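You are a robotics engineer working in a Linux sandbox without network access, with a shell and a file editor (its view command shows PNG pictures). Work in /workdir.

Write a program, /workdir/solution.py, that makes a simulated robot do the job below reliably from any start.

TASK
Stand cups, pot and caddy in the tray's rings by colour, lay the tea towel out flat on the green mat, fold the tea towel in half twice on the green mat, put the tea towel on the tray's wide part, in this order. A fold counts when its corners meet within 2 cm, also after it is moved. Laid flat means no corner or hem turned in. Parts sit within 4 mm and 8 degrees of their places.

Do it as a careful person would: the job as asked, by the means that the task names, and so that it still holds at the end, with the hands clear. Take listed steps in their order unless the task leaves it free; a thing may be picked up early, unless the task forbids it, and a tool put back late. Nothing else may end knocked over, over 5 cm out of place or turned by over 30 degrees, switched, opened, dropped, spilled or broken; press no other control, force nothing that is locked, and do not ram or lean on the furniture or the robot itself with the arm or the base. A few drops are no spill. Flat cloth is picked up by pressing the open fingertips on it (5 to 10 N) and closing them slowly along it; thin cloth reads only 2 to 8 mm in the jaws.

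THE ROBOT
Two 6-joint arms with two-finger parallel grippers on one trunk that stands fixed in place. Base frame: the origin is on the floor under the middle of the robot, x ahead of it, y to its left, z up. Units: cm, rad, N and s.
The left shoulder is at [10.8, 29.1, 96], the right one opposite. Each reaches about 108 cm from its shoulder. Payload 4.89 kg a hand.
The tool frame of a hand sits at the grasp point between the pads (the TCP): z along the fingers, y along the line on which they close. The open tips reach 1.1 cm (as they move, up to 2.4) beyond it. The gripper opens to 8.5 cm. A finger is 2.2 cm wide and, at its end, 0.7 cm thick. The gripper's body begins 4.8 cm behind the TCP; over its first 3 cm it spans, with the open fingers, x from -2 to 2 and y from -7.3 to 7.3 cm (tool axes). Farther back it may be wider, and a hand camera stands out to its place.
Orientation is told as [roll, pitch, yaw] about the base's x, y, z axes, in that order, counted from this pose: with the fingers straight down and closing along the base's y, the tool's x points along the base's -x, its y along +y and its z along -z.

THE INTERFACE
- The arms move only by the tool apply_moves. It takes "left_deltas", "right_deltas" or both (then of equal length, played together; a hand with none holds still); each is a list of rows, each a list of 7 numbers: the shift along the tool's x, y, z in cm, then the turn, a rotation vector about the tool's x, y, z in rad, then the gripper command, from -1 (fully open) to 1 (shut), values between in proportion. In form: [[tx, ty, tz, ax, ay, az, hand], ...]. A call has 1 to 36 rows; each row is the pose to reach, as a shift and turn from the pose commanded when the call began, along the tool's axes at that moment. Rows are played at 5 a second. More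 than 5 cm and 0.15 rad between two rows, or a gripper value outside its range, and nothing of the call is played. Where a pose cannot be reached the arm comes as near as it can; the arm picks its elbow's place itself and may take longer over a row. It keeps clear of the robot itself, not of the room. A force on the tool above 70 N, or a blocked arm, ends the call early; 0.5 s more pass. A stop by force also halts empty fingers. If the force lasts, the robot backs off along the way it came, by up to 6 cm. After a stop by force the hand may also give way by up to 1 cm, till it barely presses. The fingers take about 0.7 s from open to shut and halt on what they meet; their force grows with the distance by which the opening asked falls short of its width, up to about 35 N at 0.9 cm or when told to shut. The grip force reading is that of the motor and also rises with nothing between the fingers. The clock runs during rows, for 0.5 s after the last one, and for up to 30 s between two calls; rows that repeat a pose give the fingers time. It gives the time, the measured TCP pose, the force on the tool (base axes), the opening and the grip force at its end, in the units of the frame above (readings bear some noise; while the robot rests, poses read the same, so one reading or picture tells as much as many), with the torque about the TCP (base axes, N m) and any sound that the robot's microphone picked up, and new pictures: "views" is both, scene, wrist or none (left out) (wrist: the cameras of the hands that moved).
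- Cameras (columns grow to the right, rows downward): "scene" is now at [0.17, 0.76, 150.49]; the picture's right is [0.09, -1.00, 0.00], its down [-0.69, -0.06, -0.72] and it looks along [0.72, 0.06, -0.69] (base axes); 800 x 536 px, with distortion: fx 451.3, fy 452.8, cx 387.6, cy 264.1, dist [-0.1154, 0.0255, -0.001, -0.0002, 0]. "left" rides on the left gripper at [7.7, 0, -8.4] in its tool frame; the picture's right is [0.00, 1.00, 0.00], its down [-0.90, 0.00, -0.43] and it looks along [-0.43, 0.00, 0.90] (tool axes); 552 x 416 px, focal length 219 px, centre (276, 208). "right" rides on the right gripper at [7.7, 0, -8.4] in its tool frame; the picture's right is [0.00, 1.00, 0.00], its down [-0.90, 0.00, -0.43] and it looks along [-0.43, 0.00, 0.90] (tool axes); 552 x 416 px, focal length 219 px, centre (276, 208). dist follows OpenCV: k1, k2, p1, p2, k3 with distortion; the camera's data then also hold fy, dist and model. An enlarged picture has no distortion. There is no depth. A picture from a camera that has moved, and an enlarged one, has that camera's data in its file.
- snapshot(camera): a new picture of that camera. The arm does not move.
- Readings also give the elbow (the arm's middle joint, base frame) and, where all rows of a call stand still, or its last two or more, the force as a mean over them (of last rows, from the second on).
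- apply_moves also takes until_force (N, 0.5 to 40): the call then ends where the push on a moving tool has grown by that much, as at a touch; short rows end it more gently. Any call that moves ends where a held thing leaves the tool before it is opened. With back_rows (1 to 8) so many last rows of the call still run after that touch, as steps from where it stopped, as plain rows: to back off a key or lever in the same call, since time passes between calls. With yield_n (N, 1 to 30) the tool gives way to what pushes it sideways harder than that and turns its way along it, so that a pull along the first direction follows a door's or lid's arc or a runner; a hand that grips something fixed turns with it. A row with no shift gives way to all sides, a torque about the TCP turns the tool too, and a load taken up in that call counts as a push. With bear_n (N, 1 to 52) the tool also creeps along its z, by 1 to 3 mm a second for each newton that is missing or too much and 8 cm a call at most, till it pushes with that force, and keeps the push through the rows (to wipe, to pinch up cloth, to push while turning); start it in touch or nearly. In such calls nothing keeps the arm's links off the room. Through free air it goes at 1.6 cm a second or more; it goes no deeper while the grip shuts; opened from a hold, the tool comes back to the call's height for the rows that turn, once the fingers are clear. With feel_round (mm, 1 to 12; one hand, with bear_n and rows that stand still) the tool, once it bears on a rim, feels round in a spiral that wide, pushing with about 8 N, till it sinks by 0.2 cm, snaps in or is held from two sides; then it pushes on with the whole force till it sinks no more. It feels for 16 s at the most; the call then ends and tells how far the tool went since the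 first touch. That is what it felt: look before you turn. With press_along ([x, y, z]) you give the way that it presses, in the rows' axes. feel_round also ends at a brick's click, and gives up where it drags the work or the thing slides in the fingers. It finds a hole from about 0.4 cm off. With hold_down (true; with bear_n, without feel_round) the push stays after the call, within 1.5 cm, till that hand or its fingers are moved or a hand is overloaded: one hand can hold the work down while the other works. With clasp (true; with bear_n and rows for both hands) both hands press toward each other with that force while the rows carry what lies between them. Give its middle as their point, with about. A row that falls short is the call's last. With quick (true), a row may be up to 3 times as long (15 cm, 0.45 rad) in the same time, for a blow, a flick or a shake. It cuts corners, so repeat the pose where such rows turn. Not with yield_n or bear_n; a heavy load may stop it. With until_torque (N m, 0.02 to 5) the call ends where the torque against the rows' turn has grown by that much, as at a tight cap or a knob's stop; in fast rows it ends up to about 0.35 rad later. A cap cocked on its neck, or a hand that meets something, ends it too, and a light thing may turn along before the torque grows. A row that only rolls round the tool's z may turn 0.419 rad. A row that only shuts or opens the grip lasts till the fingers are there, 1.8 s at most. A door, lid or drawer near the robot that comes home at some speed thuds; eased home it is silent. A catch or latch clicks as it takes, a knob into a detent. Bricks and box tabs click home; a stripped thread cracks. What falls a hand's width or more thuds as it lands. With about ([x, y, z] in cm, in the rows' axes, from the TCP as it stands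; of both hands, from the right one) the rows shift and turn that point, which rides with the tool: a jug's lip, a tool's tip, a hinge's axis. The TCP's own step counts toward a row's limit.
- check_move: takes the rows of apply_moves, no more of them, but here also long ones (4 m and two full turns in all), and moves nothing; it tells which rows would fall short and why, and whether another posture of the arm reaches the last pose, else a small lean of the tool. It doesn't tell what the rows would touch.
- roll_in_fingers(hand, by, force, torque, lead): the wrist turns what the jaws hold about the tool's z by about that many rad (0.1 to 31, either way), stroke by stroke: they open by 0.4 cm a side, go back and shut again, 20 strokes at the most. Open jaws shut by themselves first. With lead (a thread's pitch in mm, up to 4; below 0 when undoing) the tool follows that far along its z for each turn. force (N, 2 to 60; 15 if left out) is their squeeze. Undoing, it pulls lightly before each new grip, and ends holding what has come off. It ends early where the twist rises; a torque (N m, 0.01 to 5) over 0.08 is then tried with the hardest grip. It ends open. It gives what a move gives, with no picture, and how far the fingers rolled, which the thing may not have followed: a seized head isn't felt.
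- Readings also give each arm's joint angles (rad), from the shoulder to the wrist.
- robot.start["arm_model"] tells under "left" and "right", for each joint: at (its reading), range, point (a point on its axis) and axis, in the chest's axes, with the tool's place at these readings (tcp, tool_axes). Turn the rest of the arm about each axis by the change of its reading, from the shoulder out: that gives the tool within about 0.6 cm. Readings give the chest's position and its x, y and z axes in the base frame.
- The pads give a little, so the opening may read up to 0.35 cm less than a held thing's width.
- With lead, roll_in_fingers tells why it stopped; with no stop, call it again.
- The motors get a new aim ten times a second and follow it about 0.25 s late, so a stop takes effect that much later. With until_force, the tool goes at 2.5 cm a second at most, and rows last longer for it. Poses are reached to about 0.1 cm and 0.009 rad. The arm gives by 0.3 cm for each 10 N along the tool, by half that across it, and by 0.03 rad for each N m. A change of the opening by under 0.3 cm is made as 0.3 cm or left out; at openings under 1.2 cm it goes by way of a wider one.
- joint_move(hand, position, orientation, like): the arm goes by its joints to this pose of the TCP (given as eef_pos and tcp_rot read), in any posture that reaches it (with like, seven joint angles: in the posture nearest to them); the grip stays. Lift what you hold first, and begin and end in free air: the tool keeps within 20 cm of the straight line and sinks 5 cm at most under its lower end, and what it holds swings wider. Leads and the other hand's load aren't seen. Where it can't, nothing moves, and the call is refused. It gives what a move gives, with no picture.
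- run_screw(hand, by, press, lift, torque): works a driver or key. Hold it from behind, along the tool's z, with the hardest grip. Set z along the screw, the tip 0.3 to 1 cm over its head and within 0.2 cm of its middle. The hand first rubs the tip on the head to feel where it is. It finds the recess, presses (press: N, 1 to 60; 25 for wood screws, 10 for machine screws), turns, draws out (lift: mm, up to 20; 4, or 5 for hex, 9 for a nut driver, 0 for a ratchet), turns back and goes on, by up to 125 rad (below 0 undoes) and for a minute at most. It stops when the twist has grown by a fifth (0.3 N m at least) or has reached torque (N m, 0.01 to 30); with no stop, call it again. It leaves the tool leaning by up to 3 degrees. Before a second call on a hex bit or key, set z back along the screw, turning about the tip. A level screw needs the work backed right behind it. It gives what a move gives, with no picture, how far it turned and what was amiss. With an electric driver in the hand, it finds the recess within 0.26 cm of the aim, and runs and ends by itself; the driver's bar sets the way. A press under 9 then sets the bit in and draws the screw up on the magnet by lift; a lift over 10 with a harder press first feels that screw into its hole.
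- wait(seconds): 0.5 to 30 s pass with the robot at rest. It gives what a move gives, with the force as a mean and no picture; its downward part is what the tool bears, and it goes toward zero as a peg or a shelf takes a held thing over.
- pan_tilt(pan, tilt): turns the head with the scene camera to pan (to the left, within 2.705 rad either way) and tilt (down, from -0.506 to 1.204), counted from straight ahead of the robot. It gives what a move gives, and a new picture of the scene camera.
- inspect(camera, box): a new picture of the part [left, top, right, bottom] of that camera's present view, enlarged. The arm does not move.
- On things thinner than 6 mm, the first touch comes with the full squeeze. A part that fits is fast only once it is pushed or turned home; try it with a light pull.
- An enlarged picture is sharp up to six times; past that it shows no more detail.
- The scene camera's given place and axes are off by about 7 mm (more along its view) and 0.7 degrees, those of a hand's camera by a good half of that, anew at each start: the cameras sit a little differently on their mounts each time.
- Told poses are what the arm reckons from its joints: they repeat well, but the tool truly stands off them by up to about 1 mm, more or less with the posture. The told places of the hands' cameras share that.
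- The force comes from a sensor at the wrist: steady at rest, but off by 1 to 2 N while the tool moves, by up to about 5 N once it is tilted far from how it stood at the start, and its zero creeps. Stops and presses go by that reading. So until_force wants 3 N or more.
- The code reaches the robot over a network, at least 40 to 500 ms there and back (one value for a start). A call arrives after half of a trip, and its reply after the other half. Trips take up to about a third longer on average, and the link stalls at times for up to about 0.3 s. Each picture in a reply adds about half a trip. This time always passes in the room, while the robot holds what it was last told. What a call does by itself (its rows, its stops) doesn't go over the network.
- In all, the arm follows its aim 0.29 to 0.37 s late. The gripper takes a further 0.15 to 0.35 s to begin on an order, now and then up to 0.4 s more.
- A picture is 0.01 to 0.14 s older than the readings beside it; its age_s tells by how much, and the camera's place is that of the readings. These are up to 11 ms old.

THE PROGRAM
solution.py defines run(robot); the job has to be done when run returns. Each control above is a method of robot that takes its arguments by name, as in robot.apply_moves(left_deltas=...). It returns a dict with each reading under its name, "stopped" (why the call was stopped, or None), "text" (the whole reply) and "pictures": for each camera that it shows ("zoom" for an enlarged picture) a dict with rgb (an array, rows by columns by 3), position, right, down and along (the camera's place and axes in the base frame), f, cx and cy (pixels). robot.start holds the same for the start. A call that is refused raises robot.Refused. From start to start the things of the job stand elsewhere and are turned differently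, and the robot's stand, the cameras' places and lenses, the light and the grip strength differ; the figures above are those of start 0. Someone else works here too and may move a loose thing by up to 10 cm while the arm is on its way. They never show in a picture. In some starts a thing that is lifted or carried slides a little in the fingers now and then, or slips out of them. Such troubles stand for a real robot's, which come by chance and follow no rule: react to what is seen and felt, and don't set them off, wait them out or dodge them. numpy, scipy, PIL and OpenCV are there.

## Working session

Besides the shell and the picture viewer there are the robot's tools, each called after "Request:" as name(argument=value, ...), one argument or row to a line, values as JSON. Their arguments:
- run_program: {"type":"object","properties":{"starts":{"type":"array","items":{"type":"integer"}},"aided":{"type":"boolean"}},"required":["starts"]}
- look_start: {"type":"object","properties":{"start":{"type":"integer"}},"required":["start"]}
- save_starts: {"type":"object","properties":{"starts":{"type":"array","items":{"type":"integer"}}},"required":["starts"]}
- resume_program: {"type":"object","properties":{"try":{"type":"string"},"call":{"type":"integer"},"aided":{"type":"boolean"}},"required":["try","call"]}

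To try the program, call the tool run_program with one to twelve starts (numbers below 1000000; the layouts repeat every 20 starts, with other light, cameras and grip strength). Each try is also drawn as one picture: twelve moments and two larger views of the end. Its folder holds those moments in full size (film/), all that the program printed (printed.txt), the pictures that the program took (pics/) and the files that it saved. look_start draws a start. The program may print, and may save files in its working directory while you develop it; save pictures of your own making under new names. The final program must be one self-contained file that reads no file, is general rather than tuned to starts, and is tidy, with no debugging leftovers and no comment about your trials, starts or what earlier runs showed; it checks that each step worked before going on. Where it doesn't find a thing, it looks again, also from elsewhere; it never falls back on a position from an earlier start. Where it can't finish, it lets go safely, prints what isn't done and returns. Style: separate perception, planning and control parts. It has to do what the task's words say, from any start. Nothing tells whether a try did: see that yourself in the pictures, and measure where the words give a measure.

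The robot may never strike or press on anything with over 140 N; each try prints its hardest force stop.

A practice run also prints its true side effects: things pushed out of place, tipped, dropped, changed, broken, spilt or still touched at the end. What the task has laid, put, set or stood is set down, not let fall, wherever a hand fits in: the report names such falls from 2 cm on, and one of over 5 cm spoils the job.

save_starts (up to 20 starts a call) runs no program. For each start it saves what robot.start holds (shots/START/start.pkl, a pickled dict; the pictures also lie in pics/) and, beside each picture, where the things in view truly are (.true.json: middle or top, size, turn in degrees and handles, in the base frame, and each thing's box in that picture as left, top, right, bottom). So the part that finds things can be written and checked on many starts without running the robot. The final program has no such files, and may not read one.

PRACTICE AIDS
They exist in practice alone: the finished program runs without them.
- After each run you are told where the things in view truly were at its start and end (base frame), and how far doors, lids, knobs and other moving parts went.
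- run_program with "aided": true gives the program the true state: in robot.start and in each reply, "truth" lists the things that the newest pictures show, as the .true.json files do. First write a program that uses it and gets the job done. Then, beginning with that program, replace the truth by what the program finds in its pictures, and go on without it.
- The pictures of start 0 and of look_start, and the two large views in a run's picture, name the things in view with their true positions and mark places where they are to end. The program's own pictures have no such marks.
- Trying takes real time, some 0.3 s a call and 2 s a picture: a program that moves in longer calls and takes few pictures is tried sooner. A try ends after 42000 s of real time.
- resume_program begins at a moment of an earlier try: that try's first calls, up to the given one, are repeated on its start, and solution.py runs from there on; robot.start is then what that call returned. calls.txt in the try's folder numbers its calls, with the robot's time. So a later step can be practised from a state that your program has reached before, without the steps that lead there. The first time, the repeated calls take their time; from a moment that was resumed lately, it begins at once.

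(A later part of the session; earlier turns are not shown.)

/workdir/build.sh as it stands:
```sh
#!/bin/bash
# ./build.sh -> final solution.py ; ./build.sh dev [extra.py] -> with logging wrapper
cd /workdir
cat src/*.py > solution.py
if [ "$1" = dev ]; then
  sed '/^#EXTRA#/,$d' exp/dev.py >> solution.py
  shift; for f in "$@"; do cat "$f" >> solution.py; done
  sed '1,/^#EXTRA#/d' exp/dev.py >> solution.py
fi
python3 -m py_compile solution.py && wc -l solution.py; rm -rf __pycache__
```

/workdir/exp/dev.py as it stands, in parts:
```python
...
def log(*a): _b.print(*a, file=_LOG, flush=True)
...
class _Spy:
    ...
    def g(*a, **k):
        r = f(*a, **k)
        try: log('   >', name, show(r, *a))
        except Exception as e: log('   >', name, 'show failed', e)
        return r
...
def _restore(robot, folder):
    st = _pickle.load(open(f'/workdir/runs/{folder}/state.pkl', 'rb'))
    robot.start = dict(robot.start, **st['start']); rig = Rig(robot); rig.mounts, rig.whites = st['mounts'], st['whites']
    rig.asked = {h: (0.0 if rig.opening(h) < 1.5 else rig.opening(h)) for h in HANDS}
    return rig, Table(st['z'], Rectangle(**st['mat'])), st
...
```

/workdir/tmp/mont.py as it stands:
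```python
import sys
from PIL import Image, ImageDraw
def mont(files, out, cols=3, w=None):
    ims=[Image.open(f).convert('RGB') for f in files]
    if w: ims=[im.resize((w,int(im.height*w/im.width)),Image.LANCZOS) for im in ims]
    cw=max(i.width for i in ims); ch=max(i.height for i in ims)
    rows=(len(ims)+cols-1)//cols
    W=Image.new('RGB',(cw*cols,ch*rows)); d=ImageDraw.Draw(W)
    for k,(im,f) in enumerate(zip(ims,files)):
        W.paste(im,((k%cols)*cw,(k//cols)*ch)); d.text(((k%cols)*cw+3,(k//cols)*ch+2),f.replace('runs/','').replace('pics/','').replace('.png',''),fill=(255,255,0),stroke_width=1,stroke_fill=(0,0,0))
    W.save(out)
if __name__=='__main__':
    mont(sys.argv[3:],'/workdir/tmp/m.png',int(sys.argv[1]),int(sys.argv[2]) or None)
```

Request:
run_program(
  starts=[1,5,14,4],
  aided=true,
)

```text
start 1: the program crashed; ended at 189 s after 93 calls; force stops 0; side effects: tea towel is still touched; picture: runs/008_start1/film.png
truly, at the start (base frame, cm): tea tray middle [89.1, 35.4, 73.0], turned -1.0 degrees; small tea cup middle [64.2, 16.4, 74.6], turned -98.0 degrees; small tea cup middle [93.2, 15.1, 74.6], turned 136.0 degrees; sugar pot middle [53.0, 20.7, 74.8], turned 40.0 degrees; tea caddy middle [80.2, 15.9, 74.8], turned 12.0 degrees; tea towel middle [62.6, 38.7, 73.8], its own corners [[67.2, 50.2, 72.1], [59.4, 44.7, 72.1], [65.4, 24.5, 72.1], [63.4, 33.5, 75.0]], 22% lying open; green mat top [79.0, -15.2, 72.0], turned -90.0 degrees; tray's wide part top [92.9, 35.3, 72.6], turned -1.0 degrees
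truly, at the end (base frame, cm): tea tray middle [89.1, 35.4, 73.0], turned -1.0 degrees; small tea cup middle [64.2, 16.4, 74.6], turned -98.0 degrees; small tea cup middle [93.2, 15.1, 74.6], turned 136.0 degrees; sugar pot middle [53.0, 20.7, 74.8], turned 40.0 degrees; tea caddy middle [80.2, 15.9, 74.8], turned 12.0 degrees; tea towel middle [55.1, -12.8, 90.5], its own corners [[54.7, 8.2, 75.1], [54.9, 10.5, 101.1], [55.0, -33.0, 99.2], [54.4, -35.3, 78.0]], 8% lying open; green mat top [79.0, -15.2, 72.0], turned -90.0 degrees; tray's wide part top [92.9, 35.3, 72.6], turned -1.0 degrees; folded yellow t-shirt middle [63.8, -61.4, 75.1], turned 1.0 degrees; folded yellow t-shirt middle [63.5, -61.6, 73.0], turned -1.0 degrees
Looking again: the fingers did not catch the towel.
Looking again: the fingers did not catch the towel.
Looking again: the fingers did not catch the towel.
Looking again: the fingers did not catch the towel.
Looking again: the fingers did not catch the towel.
Traceback (most recent call last):
  File "solution.py", line 1722, in run
    try: _run(_Spy(robot))
         ~~~~^^^^^^^^^^^^^
  File "solution.py", line 1719, in run
    lay_flat(rig, table)
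    ~~~~~~~~^^^^^^^^^^^^
  File "solution.py", line 1609, in lay_flat
    spread_by(rig, table, *plans[0])
    ~~~~~~~~~^^^^^^^^^^^^^^^^^^^^^^^
  File "solution.py", line 1595, in spread_by
    follow([poses(end - min(back, end[0] - table.near_x) * AHEAD, span / 2 * LEFTWARD, height)
    ~~~~~~^^^^^^^^^^^^^^^^^^^^^^^^^^^^^^^^^^^^^^^^^^^^^^^^^^^^^^^^^^^^^^^^^^^^^^^^^^^^^^^^^^^^
  File "solution.py", line 1587, in follow
    rig.move({hand: [station[hand] for station in stations] for hand in HANDS}, pace)
    ~~~~~~~~^^^^^^^^^^^^^^^^^^^^^^^^^^^^^^^^^^^^^^^^^^^^^^^^^^^^^^^^^^^^^^^^^^^^^^^^^
  File "solution.py", line 1177, in move
    if not self.play(rows):
           ~~~~~~~~~^^^^^^
  File "solution.py", line 1163, in play
    self.reply = self.robot.apply_moves(
                 ~~~~~~~~~~~~~~~~~~~~~~^
  File "solution.py", line 1642, in call
    if _time.time() - _T0 > CAP[0]: raise RuntimeError('dev time cap')
                                    ^^^^^^^^^^^^^^^^^^^^^^^^^^^^^^^^^^
RuntimeError: dev time cap

start 5: the program crashed; ended at 52 s after 29 calls; force stops 0; side effects: none; picture: runs/008_start5/film.png
truly, at the start (base frame, cm): tea tray middle [93.1, 31.4, 73.0], turned 7.0 degrees; small tea cup middle [68.8, 10.7, 74.6], turned -85.0 degrees; small tea cup middle [93.3, 9.1, 74.6], turned 125.0 degrees; sugar pot middle [60.5, 11.1, 74.8], turned -106.0 degrees; tea caddy middle [81.0, 10.6, 74.8], turned -25.0 degrees; tea towel middle [65.9, 31.1, 74.0], its own corners [[63.3, 43.2, 72.3], [59.9, 34.6, 72.1], [74.6, 19.4, 72.1], [74.7, 24.1, 72.1]], 20% lying open; green mat top [84.0, -20.2, 72.0], turned -90.0 degrees; tray's wide part top [96.8, 31.8, 72.6], turned 7.0 degrees; teapot lid middle [92.9, 70.3, 86.9], turned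 110.0 degrees; microfibre cloth middle [65.1, 77.9, 74.3], its own corners [[47.4, 93.7, 74.3], [49.5, 61.4, 74.3], [81.8, 62.8, 74.4], [79.7, 95.0, 74.3]], 100% lying open; teapot middle [93.0, 70.0, 79.9], turned 110.0 degrees
truly, at the end (base frame, cm): tea tray middle [93.1, 31.4, 73.0], turned 7.0 degrees; small tea cup middle [68.8, 10.7, 74.6], turned -85.0 degrees; small tea cup middle [93.3, 9.1, 74.6], turned 125.0 degrees; sugar pot middle [60.5, 11.1, 74.8], turned -106.0 degrees; tea caddy middle [81.0, 10.6, 74.8], turned -25.0 degrees; tea towel middle [65.8, 31.2, 73.8], its own corners [[61.2, 44.6, 72.8], [59.7, 34.6, 72.1], [74.6, 19.4, 72.1], [74.7, 24.1, 72.1]], 21% lying open; green mat top [84.0, -20.2, 72.0], turned -90.0 degrees; tray's wide part top [96.8, 31.8, 72.6], turned 7.0 degrees; folded yellow t-shirt middle [68.8, -66.4, 75.1], turned 1.0 degrees; microfibre cloth middle [65.1, 77.9, 74.3], its own corners [[47.4, 93.7, 74.3], [49.5, 61.4, 74.3], [81.8, 62.8, 74.4], [79.7, 95.0, 74.3]], 100% lying open; folded yellow t-shirt middle [68.5, -66.6, 73.0], turned -1.0 degrees; teapot middle [93.0, 70.0, 79.9], turned 110.0 degrees; teapot lid middle [92.9, 70.3, 86.9], turned 110.0 degrees
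Traceback (most recent call last):
  File "solution.py", line 1722, in run
    try: _run(_Spy(robot))
         ~~~~^^^^^^^^^^^^^
  File "solution.py", line 1716, in run
    fetch_towel(rig, table)
    ~~~~~~~~~~~^^^^^^^^^^^^
  File "solution.py", line 1570, in fetch_towel
    drag_onto_mat(rig, table, "left", pinch)
    ~~~~~~~~~~~~~^^^^^^^^^^^^^^^^^^^^^^^^^^^
  File "solution.py", line 1553, in drag_onto_mat
    rig.go(hand, pinch.at(pinch.spot, table.z + 10), pinch.at(pinch.spot, table.z + hang + 2), *track, pace=4.0)
    ~~~~~~^^^^^^^^^^^^^^^^^^^^^^^^^^^^^^^^^^^^^^^^^^^^^^^^^^^^^^^^^^^^^^^^^^^^^^^^^^^^^^^^^^^^^^^^^^^^^^^^^^^^^^
  File "solution.py", line 1181, in go
    self.move({hand: poses}, pace)
    ~~~~~~~~~^^^^^^^^^^^^^^^^^^^^^
  File "solution.py", line 1178, in move
    raise Trouble(self.reply["stopped"])
<run_path>.Trouble: stopped in row 5 (left hand): the held thing left the tool; the commanded pose is now the measured one

start 14: the program ran to its end; ended at 195 s after 84 calls; force stops 0; side effects: none; picture: runs/008_start14/film.png
truly, at the start (base frame, cm): tea tray middle [97.4, 33.9, 73.0], turned -172.0 degrees; small tea cup middle [70.0, 8.6, 74.6], turned -100.0 degrees; small tea cup middle [100.8, 8.0, 74.6], turned -52.0 degrees; sugar pot middle [60.7, 8.7, 74.8], turned -104.0 degrees; tea caddy middle [83.4, 12.1, 74.8], turned -80.0 degrees; tea towel middle [64.4, 33.1, 74.2], its own corners [[65.9, 44.4, 72.1], [59.7, 38.7, 72.1], [69.9, 19.7, 72.2], [67.9, 27.8, 73.5]], 20% lying open; green mat top [84.0, -20.2, 72.0], turned -90.0 degrees; tray's wide part top [93.7, 33.4, 72.6], turned -172.0 degrees
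truly, at the end (base frame, cm): tea tray middle [97.5, 34.0, 73.0], turned -172.0 degrees; small tea cup middle [106.9, 38.7, 75.2], turned -98.0 degrees; small tea cup middle [106.0, 45.5, 75.2], turned -48.0 degrees; sugar pot middle [107.9, 32.1, 75.4], turned -104.0 degrees; tea caddy middle [108.7, 25.3, 75.4], turned -54.0 degrees; tea towel middle [64.4, 33.1, 74.2], its own corners [[65.9, 44.4, 72.1], [59.7, 38.7, 72.1], [69.9, 19.7, 72.2], [67.9, 27.8, 73.5]], 20% lying open; green mat top [84.0, -20.2, 72.0], turned -90.0 degrees; tray's wide part top [93.8, 33.5, 72.6], turned -172.0 degrees; folded yellow t-shirt middle [68.8, -66.4, 75.1], turned 1.0 degrees; folded yellow t-shirt middle [68.5, -66.6, 73.0], turned -1.0 degrees

start 4: the program ran to its end; ended at 195 s after 84 calls; force stops 0; side effects: none; picture: runs/008_start4/film.png
truly, at the start (base frame, cm): tea tray middle [97.4, 35.9, 73.0], turned 99.0 degrees; small tea cup middle [72.5, 15.6, 74.6], turned -98.0 degrees; small tea cup middle [93.8, 13.4, 74.6], turned -34.0 degrees; sugar pot middle [64.0, 17.7, 74.8], turned -11.0 degrees; tea caddy middle [82.2, 13.4, 74.8], turned -108.0 degrees; tea towel middle [71.1, 36.2, 73.9], its own corners [[69.7, 48.0, 72.1], [64.6, 40.0, 72.1], [78.0, 22.4, 72.1], [80.3, 28.3, 72.1]], 22% lying open; green mat top [89.0, -15.2, 72.0], turned -90.0 degrees; tray's wide part top [96.8, 39.6, 72.6], turned 99.0 degrees
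truly, at the end (base frame, cm): tea tray middle [97.4, 35.8, 73.0], turned 99.0 degrees; small tea cup middle [102.4, 26.3, 75.2], turned -98.0 degrees; small tea cup middle [109.1, 27.6, 75.2], turned -5.0 degrees; sugar pot middle [95.7, 25.1, 75.4], turned -10.0 degrees; tea caddy middle [89.0, 24.1, 75.4], turned -108.0 degrees; tea towel middle [71.1, 36.2, 73.9], its own corners [[69.7, 48.0, 72.1], [64.6, 40.0, 72.1], [78.0, 22.4, 72.1], [80.3, 28.3, 72.1]], 22% lying open; green mat top [89.0, -15.2, 72.0], turned -90.0 degrees; tray's wide part top [96.8, 39.5, 72.6], turned 99.0 degrees; folded yellow t-shirt middle [73.8, -61.4, 75.1], turned 1.0 degrees; folded yellow t-shirt middle [73.5, -61.6, 73.0], turned -1.0 degrees
```

```bash
cd /workdir
cat > tmp/lg.sh <<'E'
#!/bin/bash
# lg.sh RUN FROM TO [WIDTH]: compact log
sed -n "$2,$3p" /workdir/runs/$1/log.txt | sed -e 's/np.float64(\([^)]*\))/\1/g; s/array(\(\[[^]]*\]\))/\1/g; s/\([0-9]\.[0-9][0-9]\)[0-9]\+/\1/g; s/ real / /; s/, /,/g; s/  */ /g; s/stopped in row/STOP/; s/ g[0-9.-]*//g' | cut -c1-${4:-260}
E
chmod +x tmp/lg.sh; tmp/lg.sh 008_start1 22 130 330
```

```text
 21 pic scene towel [[67.2,50.2,72.1],[59.4,44.7,72.1],[65.4,24.5,72.1],[63.4,33.5,75.0]] 0.22 78.9
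 > calibrate_mount ([-0.24, 0.23, 0.12,-0. , 0. , 0. ],[ 79.12,-15.25],0.09)
 > calibrate_mount ([-0.24, 0.33, 0.06, 0. ,-0.01, 0. ],[ 78.89,-15.25],0.07)
 > calibrate_mount ([-0.28,-0.01, 0.77, 0. , 0.01, 0.01],[ 78.89,-15.25],0.06)
 22 78 t 34.0 n1 r [50.01,-49.97,103.93] [ 0. -0. 0.] F[0.2,0.2,0.2] w8.52 
 23 pic scene towel [[67.2,50.2,72.1],[59.4,44.7,72.1],[65.4,24.5,72.1],[63.4,33.5,75.0]] 0.22 78.9
 24 84 t 36.6 n9 l [68.12,38.44,96.12] [-0. 0.21 0. ] F[-0.1,0.2,-0.2] w8.52 
 25 pic left towel [[67.2,50.2,72.1],[59.4,44.7,72.1],[65.4,24.5,72.1],[63.4,33.5,75.0]] 0.22 78.9
 26 93 t 40.8 n17 l [61.76,50.28,78.44] [ 0. 0. -1.55] F[0.0,0.0,0.3] w2.95 
 27 105 t 42.7 n6 l [61.92,50.21,74.67] [ 0.01 0. -1.56] F[-0.9,-0.5,6.2] w2.95 
 28 119 t 44.2 n1 l [61.91,50.23,74.72] [ 0.01 0. -1.56] F[-1.1,0.3,8.2] w0.19 
 29 220 t 52.1 n36 l [61.5,-32.75,118.46] [ 0.49 -0.28 -2.04] F[-1.1,0.3,0.1] w0.19 
 30 262 t 56.5 n18 l [78.83,6.83,75.06] [ 0.01 0. -1.97] F[-0.9,0.1,0.8] w0.19 
 31 271 t 57.8 n1 l [78.84,6.84,75.05] [-0. -0. -1.97] F[-0.8,0.0,0.5] w3.0 
 32 278 t 59.5 n5 l [78.84,6.85,84.1] [-0. -0. -1.97] F[-0.2,0.1,-0.4] w3.0 
check {'stopped': None,'text': 'every row is in reach'} {'stopped': None,'text': 'every row is in reach','every row is in reach': '','truth': [{'name': 'tea tray','centre': [89.1,35.4,73.0],'size': [28.4,28.4,2.0],'yaw': -1.0,'tilt': 0,'foot_top_z': [72.0,74.0]},{'name': 'small tea cup','centre': [64.2,16.4,74.6],'size': [5.6,5.
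 33 284 t 62.7 n12 l [57.87,33.75,95.98] [-0. -0. -0.6] F[0.0,-0.5,-0.1] w3.0 r [66.99,-15.22,114.2] [0. 0.01 0. ] F[-0.1,-0.4,0.2] w8.52 
 34 pic right towel [[84.3,9.2,72.1],[75.9,-14.7,72.6],[64.1,-21.7,72.1],[66.0,-28.6,72.1]] 0.35 74.8
 > look_at_mat ('top1 area 455','[72.73 -9.39] 43.7 x 15.8 dir 61 dent 5.4')
 > plan_spreads ([([ 55.77,-25.22],'B',0.27),([ 65.99,-28.73],'B',0.35),([ 75.71,-21.2 ],'W',0.13),([ 76.24,-14.49],'W',0.0),([84.68, 9.34],'B',0.82),([79.73, 9.11],'B',0.05)],({'left': ([83.12, 8.09],-2.03,[-0.,-0.]),'right': ([ 65.08,-26.94],1.11,[0.,0.])},{'left': 0.45,'right': 0.45}))
 35 295 t 66.6 n15 l [83.14,8.08,78.35] [ 0. 0. -2.03] F[-0.2,-0.3,0.1] w3.0 r [65.2,-26.99,78.35] [0. 0. 1.11] F[0.0,-0.2,-0.2] w3.0 
 36 308 t 68.5 n6 l [83.12,8.11,74.53] [ 0. 0. -2.03] F[-1.0,0.3,2.8] w3.05 r [65.1,-26.99,74.7] [-0. -0.01 1.11] F[0.0,0.1,6.8] w3.05 
 37 316 t 69.5 n1 l [83.11,8.11,74.52] [-0. 0. -2.03] F[-1.1,0.3,4.2] w3.05 
 38 333 t 71.0 n1 l [83.13,8.09,74.7] [ 0. 0. -2.03] F[-1.3,0.6,7.9] w0.24 r [65.03,-26.96,74.74] [-0. -0.01 1.11] F[-1.8,0.1,8.2] w0.0 
PRINT Looking again: the fingers did not catch the towel.
 39 368 t 73.4 n1 l [83.12,8.08,74.73] [ 0. 0. -2.03] F[-0.3,0.3,0.2] w2.95 r [65.02,-26.94,74.82] [-0. -0.01 1.11] F[0.5,-0.1,0.5] w3.0 
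 40 386 t 75.5 n7 l [83.09,8.12,86.63] [ 0. 0. -2.03] F[-0.5,-0.2,-0.2] w2.95 r [65.03,-26.96,86.62] [-0. -0.01 1.11] F[-0.2,0.1,-0.5] w3.0 
 41 398 t 78.8 n13 l [57.75,33.68,95.98] [-0.01 -0. -0.59] F[-0.8,0.1,-0.2] w2.95 r [67.06,-15.15,114.11] [-0. -0. 0.] F[-0.1,-0.3,-0.1] w3.0 
 42 pic right towel [[84.1,9.6,72.4],[76.1,-14.7,72.6],[63.9,-21.4,72.1],[66.3,-29.2,72.1]] 0.35 74.9
 > look_at_mat ('top2 area 450','[73.24 -9.44] 43.9 x 15.5 dir 60 dent 6.1')
 > plan_spreads ([([ 55.85,-24.86],'B',0.46),([ 66.49,-29.4 ],'B',0.99),([ 75.73,-21.35],'W',0.34),([ 76.44,-14.53],'B',0.0),([84.3 , 9.67],'W',0.41)],({'left': ([82.9 , 8.25],-2.0,[-0.,-0.]),'right': ([ 65.69,-27.57],1.14,[0.,0.])},{'left': 0.42,'right': 0.42}))
 43 414 t 82.7 n15 l [82.99,8.33,78.34] [ 0. 0. -2.] F[-0.6,0.0,0.0] w2.95 r [65.51,-27.52,78.35] [0.01 0. 1.14] F[-0.1,0.1,0.6] w3.0 
 44 427 t 84.7 n6 l [82.86,8.28,74.52] [ 0. 0. -2.] F[-0.8,0.6,2.1] w2.95 r [65.73,-27.62,74.65] [-0. 0. 1.14] F[0.0,0.3,7.1] w3.0 
 45 438 t 85.6 n1 l [82.86,8.28,74.51] [ 0. 0. -2.] F[-0.8,0.6,4.3] w2.95 
 46 509 t 91.3 n1 l [82.92,8.27,74.57] [ 0. 0. -2.] F[-0.8,0.2,5.4] w0.29 r [65.71,-27.57,74.68] [-0.01 -0. 1.14] F[-1.3,-0.1,7.5] w0.0 
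PRINT Looking again: the fingers did not catch the towel.
 47 544 t 93.6 n1 l [82.91,8.27,74.59] [ 0. 0. -2.] F[-0.9,0.0,-0.2] w2.95 r [65.7,-27.56,74.73] [-0.01 -0. 1.14] F[0.8,-0.1,0.4] w3.0 
 48 560 t 95.7 n7 l [82.88,8.22,86.77] [ 0. 0. -2.] F[-1.0,0.0,-0.2] w2.95 r [65.72,-27.55,86.75] [-0.01 -0. 1.14] F[-0.2,0.3,-0.1] w3.0 
 49 571 t 99.0 n13 l [57.94,33.72,96.2] [ 0. 0. -0.6] F[-0.3,-0.2,-0.2] w2.95 r [67.09,-15.2,114.0] [-0.01 0. 0.01] F[-0.4,-0.1,-0.3] w3.0 
 50 pic right towel [[83.8,9.9,72.3],[76.1,-14.7,72.6],[63.6,-21.3,72.1],[66.4,-29.1,72.1]] 0.35 74.9
 > look_at_mat ('top3 area 450','[73.13 -9.45] 44.2 x 15.4 dir 60 dent 6.1')
 > plan_spreads ([([ 55.75,-25.01],'B',0.34),([ 66.7,-29.4],'B',0.97),([ 75.6 ,-21.51],'W',0.35),([ 76.48,-14.46],'W',0.0),([84.25,10.33],'W',0.18)],({'left': ([82.88, 8.87],-1.99,[-0.,-0.]),'right': ([ 65.82,-27.6 ],1.15,[0.,0.])},{'left': 0.41,'right': 0.41}))
 51 587 t 102.7 n14 l [82.86,8.9,78.31] [-0. 0. -1.98] F[-0.7,-0.4,0.2] w2.95 r [65.68,-27.51,78.42] [ 0.01 -0. 1.15] F[-0.3,0.0,0.6] w3.0 
 52 594 t 104.8 n6 l [82.85,8.84,74.52] [ 0. 0. -1.99] F[0.0,-0.2,2.0] w2.95 r [65.84,-27.6,74.6] [-0. -0. 1.15] F[-1.1,-0.4,7.5] w3.05 
 53 598 t 105.7 n1 l [82.85,8.84,74.51] [-0. 0. -1.99] F[0.0,0.0,4.0] w2.95 
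 54 608 t 107.2 n1 l [82.85,8.86,74.57] [-0. 0. -1.99] F[-0.9,0.3,5.2] w0.24 r [65.83,-27.56,74.64] [ 0. -0. 1.15] F[-1.9,0.5,6.5] w0.0 
PRINT Looking again: the fingers did not catch the towel.
 55 620 t 108.9 n1 l [82.84,8.86,74.52] [-0. 0. -1.99] F[-0.5,0.0,0.6] w3.05 r [65.86,-27.57,74.64] [ 0. -0. 1.15] F[0.1,-0.3,1.6] w3.0 
 56 627 t 111.0 n7 l [82.79,8.8,86.84] [-0. 0. -1.99] F[-0.8,-0.3,-0.5] w3.05 r [65.74,-27.57,86.86] [ 0. -0. 1.15] F[0.2,-0.4,-0.4] w3.0 
 57 633 t 114.2 n12 l [57.87,33.74,95.89] [-0. 0. -0.6] F[-0.2,0.1,-0.2] w3.05 r [66.92,-15.16,114.02] [-0. -0. 0.] F[-0.1,-0.2,-0.1] w3.0 
 58 pic right towel [[83.6,9.9,72.5],[76.1,-14.8,72.6],[63.6,-21.3,72.1],[66.6,-29.6,72.1]] 0.35 74.9
 > look_at_mat ('top4 area 451','[73.13 -9.4 ] 44.4 x 15.4 dir 60 dent 6.2')
 > plan_spreads ([([ 55.79,-25.23],'B',0.28),([ 66.79,-29.68],'B',0.98),([ 75.61,-21.43],'W',0.33),([ 76.46,-14.51],'W',0.0),([83.71,10.08],'W',0.08)],({'left': ([82.38, 8.6 ],-1.97,[-0.,-0.]),'right': ([ 66. ,-27.84],1.17,[0.,0.])},{'left': 0.40,'right': 0.40}))
 59 640 t 117.9 n14 l [82.4,8.55,78.5] [ 0. 0. -1.97] F[-0.3,-0.7,0.1] w3.05 r [65.98,-27.84,78.4] [ 0. -0. 1.17] F[-0.7,-0.2,0.2] w3.0 
 60 648 t 119.8 n6 l [82.37,8.66,74.5] [ 0. 0. -1.97] F[-0.7,-0.3,1.6] w3.05 r [66.02,-27.86,74.6] [0. 0.01 1.17] F[-0.6,-0.2,6.1] w3.0 
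 61 653 t 120.7 n1 l [82.37,8.66,74.48] [ 0. 0. -1.97] F[-0.9,-0.2,4.3] w3.05 
 62 668 t 122.2 n1 l [82.38,8.68,74.54] [ 0.01 -0.01 -1.97] F[-1.8,0.3,4.7] w0.24 r [66.01,-27.83,74.61] [-0.01 0. 1.17] F[-1.5,0.3,6.0] w0.0 
PRINT Looking again: the fingers did not catch the towel.
 63 686 t 124.1 n1 l [82.37,8.7,74.51] [ 0.01 -0.01 -1.97] F[-0.4,-0.2,0.7] w3.05 r [66.04,-27.84,74.61] [-0.01 0. 1.17] F[-0.3,-0.1,1.6] w3.0 
 64 702 t 126.2 n7 l [82.42,8.62,86.87] [ 0.01 -0.01 -1.97] F[-0.6,-0.2,-0.6] w3.05 r [65.97,-27.85,86.89] [-0.01 0. 1.17] F[0.1,0.1,-0.4] w3.0 
 65 715 t 129.3 n12 l [57.94,33.71,96.26] [-0. 0. -0.6] F[-0.5,-0.3,-0.2] w3.05 r [67.06,-15.2,114.01] [ 0. 0. -0.] F[-0.1,-0.1,-0.4] w3.0 
 66 pic right towel [[83.7,9.8,72.7],[76.1,-14.8,72.6],[63.6,-21.3,72.1],[66.8,-29.7,72.1]] 0.35 74.9
 > look_at_mat ('top5 area 451','[73.15 -9.32] 44.6 x 15.3 dir 61 dent 6.2')
 > plan_spreads ([([ 55.94,-25.5 ],'B',0.08),([ 67.02,-29.76],'B',0.99),([ 75.57,-21.49],'W',0.48),([ 76.48,-14.46],'W',0.0),([83.79,10.31],'W',0.07)],({'left': ([82.42, 8.84],-1.97,[-0.,-0.]),'right': ([ 66.23,-27.92],1.17,[0.,0.])},{'left': 0.39,'right': 0.39}))
 67 729 t 133.1 n14 l [82.42,8.82,78.31] [ 0. 0. -1.97] F[0.1,0.6,0.2] w3.05 r [66.15,-27.98,78.46] [0.01 0. 1.18] F[0.0,0.2,0.6] w3.0 
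 68 742 t 135.0 n6 l [82.41,8.85,74.48] [ 0. 0. -1.97] F[-0.4,-0.2,2.4] w3.05 r [66.26,-27.9,74.56] [ 0. -0. 1.18] F[-1.2,-0.2,6.4] w3.0 
 69 749 t 135.9 n1 l [82.41,8.85,74.47] [ 0. 0. -1.97] F[-0.6,0.0,3.8] w3.05 
 70 760 t 137.4 n1 l [82.4,8.85,74.53] [ 0. 0. -1.97] F[-1.6,0.0,5.8] w0.24 r [66.24,-27.84,74.63] [ 0. -0. 1.18] F[-1.6,0.8,7.4] w0.24 
 71 794 t 141.3 n16 l [54.91,6.9,103.63] [ 0. -0. -1.57] F[-0.3,-0.4,-0.4] w0.24 r [54.83,-31.22,103.63] [0. 0. 1.56] F[0.0,0.7,0.3] w0.24 
 72 815 t 143.7 n19 l [54.92,8.6,103.59] [ 0. -0.01 -1.57] F[-0.3,-2.8,-0.4] w0.24 r [54.76,-32.77,103.58] [0. 0. 1.56] F[-0.1,2.6,-0.3] w0.24 STOP 9 (left hand): the force on the tool changed by as much
 > pull_taut 41.36
 73 846 t 147.5 n15 l [82.35,8.02,75.06] [ 0. 0. -1.57] F[-0.3,-0.1,-0.3] w0.24 r [82.53,-32.55,75.12] [0. 0. 1.57] F[-0.2,0.1,0.0] w0.24 
 74 860 t 149.0 n1 l [82.35,8.01,75.05] [ 0. 0. -1.57] F[-0.5,0.4,-0.5] w3.05 r [82.54,-32.56,75.1] [0. 0. 1.57] F[-0.2,0.1,0.2] w3.05 
 75 875 t 150.7 n5 l [82.41,8.02,84.01] [ 0. 0. -1.57] F[-0.3,0.0,-0.4] w3.05 r [82.49,-32.57,84.14] [-0. 0. 1.57] F[-0.2,0.0,-0.3] w3.05 
 76 888 t 154.2 n14 l [57.87,33.83,96.19] [ 0. 0. -0.6] F[-0.5,-0.6,-0.3] w3.05 r [66.86,-15.23,113.99] [ 0. -0.01 0. ] F[-0.1,-0.5,-0.1] w3.05 
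 77 pic right towel [[84.3,9.4,72.4],[57.3,8.7,72.1],[61.4,-33.3,72.2],[84.5,-33.9,72.2]] 0.93 73.9
 > look_at_mat ('top6 area 1207','[ 70.5 -12.35] 44.2 x 29.2 dir 90 dent 2.8')
 > plan_spreads ([([ 58.72,-34.21],'B',0.1),([ 84.62,-34.46],'W',0.9),([84.24,10.1 ],'W',0.22),([57.35, 8.69],'W',0.88)],({'left': ([58.19, 6.81],-1.66,[-0.,-0.]),'right': ([ 83.59,-32.67],1.58,[-0., 0.])},{'left': 0.09,'right': -0.01}))
 78 909 t 158.5 n16 l [58.25,6.75,78.34] [-0. -0. -1.66] F[-0.2,0.1,0.1] w3.05 r [83.5,-32.73,78.38] [ 0. -0. 1.59] F[0.1,0.6,0.5] w3.05 
 79 924 t 160.4 n6 l [58.23,6.88,74.52] [-0. -0. -1.67] F[-1.0,0.1,2.3] w3.05 r [83.59,-32.62,74.54] [0. 0.01 1.58] F[-0.6,0.3,3.1] w3.05 
 80 937 t 161.4 n1 l [58.23,6.88,74.49] [ 0. -0. -1.67] F[-1.5,0.2,5.0] w3.05 r [83.59,-32.61,74.54] [0. 0.01 1.58] F[-0.7,0.0,4.4] w3.05 
 81 967 t 162.9 n1 l [58.28,6.85,74.55] [ 0.01 -0. -1.67] F[0.9,-0.4,5.7] w0.0 r [83.6,-32.62,74.61] [0. 0.01 1.58] F[-0.7,0.0,7.1] w0.24 
PRINT Looking again: the fingers did not catch the towel.
 82 1003 t 164.8 n1 l [58.27,6.84,74.54] [ 0.01 -0. -1.67] F[-0.1,0.4,0.7] w3.0 r [83.59,-32.62,74.58] [0. 0.01 1.58] F[-0.2,0.1,1.1] w3.05 
 83 1025 t 166.9 n7 l [58.28,6.75,86.86] [ 0. 0.01 -1.67] F[-0.8,-0.3,-0.1] w3.0 r [83.55,-32.62,86.81] [0. 0.01 1.58] F[-0.6,0.4,-0.2] w3.05 
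 84 1041 t 170.4 n14 l [57.97,33.83,95.97] [-0.01 -0. -0.6 ] F[-0.5,-0.7,-0.2] w3.0 r [66.79,-15.34,114.01] [ 0. -0.01 0.01] F[0.1,-0.2,0.0] w3.05 
 85 pic right towel [[85.0,9.8,72.5],[56.2,8.7,72.1],[62.5,-33.1,72.2],[85.2,-33.7,72.2]] 0.95 74.0
 > look_at_mat ('top7 area 1235','[ 70.97 -12.24] 44.4 x 29.3 dir 91 dent 3.1')
 > plan_spreads ([([ 59.89,-34.25],'B',0.11),([ 85.37,-34.36],'B',0.0),([85.12,10.38],'W',0.2),([56.38, 8.71],'W',0.98)],({'left': ([57.89, 7.4 ],-1.49,[ 0.,-0.]),'right': ([ 61.22,-32.76],1.65,[-0., 0.])},{'left': -0.08,'right': -0.08}))
 86 1061 t 174.5 n16 l [57.84,7.43,78.22] [-0. 0.01 -1.49] F[-0.8,0.1,-0.2] w3.0 r [61.08,-32.87,78.46] [0. 0. 1.65] F[0.2,0.1,0.2] w3.05 
 87 1078 t 176.4 n6 l [57.94,7.43,74.53] [ 0. 0. -1.49] F[-1.2,-0.6,2.5] w3.0 r [61.27,-32.74,74.59] [0. 0. 1.65] F[-0.5,0.4,4.6] w3.05 
 88 1097 t 177.4 n1 l [57.95,7.43,74.51] [ 0. 0. -1.49] F[-1.5,0.0,4.7] w3.0 
 89 1213 t 183.2 n1 l [58.06,7.37,74.57] [ 0.01 -0. -1.49] F[0.5,0.3,6.3] w0.29 r [61.28,-32.74,74.65] [-0.01 -0.01 1.65] F[0.6,0.4,7.5] w0.36 
 90 1267 t 186.1 n11 l [54.98,7.0,103.58] [-0.01 -0.01 -1.57] F[-0.4,-0.7,-0.4] w0.29 r [55.08,-31.25,103.66] [0.01 0.01 1.57] F[0.3,0.5,0.3] w0.29 
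 91 1313 t 188.7 n19 l [54.98,8.91,103.64] [-0.01 -0.01 -1.57] F[-1.1,-1.1,-0.3] w0.29 r [55.08,-33.15,103.62] [0.01 0.01 1.57] F[0.1,1.4,0.3] w0.29 STOP 10 (left hand): the force on the tool changed by as muc
 > pull_taut 42.06
Traceback (most recent call last):
 File "solution.py",line 1722,in run
 try: _run(_Spy(robot))
 ~~~~^^^^^^^^^^^^^
 File "solution.py",line 1719,in run
 lay_flat(rig,table)
 ~~~~~~~~^^^^^^^^^^^^
 File "solution.py",line 1609,in lay_flat
 spread_by(rig,table,*plans[0])
 ~~~~~~~~~^^^^^^^^^^^^^^^^^^^^^^^
 File "solution.py",line 1595,in spread_by
 follow([poses(end - min(back,end[0] - table.near_x) * AHEAD,span / 2 * LEFTWARD,height)
 ~~~~~~^^^^^^^^^^^^^^^^^^^^^^^^^^^^^^^^^^^^^^^^^^^^^^^^^^^^^^^^^^^^^^^^^^^^^^^^^^^^^^^^^^^^
```

```bash
cd /workdir; tmp/lg.sh 008_start5 26 36; python3 tmp/mont.py 4 440 runs/008_start1/top*.png
```

```text
 22 94 t 37.1 n1 r [49.96,-50.01,103.95] [-0.01 0. 0. ] F[0.0,-0.2,0.1] w8.52 
 23 pic scene towel [[63.3,43.2,72.3],[59.9,34.6,72.1],[74.6,19.4,72.1],[74.7,24.1,72.1]] 0.2 78.0
 24 100 t 39.9 n9 l [68.92,36.81,96.29] [0. 0.21 0.01] F[-0.2,0.5,1.2] w8.52 
 25 pic left towel [[63.3,43.2,72.3],[59.9,34.6,72.1],[74.6,19.4,72.1],[74.7,24.1,72.1]] 0.2 78.0
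 26 107 t 42.9 n10 l [59.53,40.49,78.41] [ 0. -0.01 -0.63] F[-0.3,0.0,0.0] w3.04 
 27 121 t 45.1 n6 l [59.49,40.48,74.66] [-0. -0. -0.63] F[-0.5,-0.1,6.5] w3.08 
 28 206 t 50.9 n1 l [59.52,40.47,74.75] [ 0.01 0. -0.63] F[1.3,-0.1,8.6] w0.4 
 29 223 t 52.4 n36 l [59.38,40.46,84.26] [-0. -0. -0.63] F[0.1,0.3,-0.5] w0.0 STOP 5 (left hand): the held thing left the tool; the comman
Traceback (most recent call last):
 File "solution.py",line 1722,in run
 try: _run(_Spy(robot))
```

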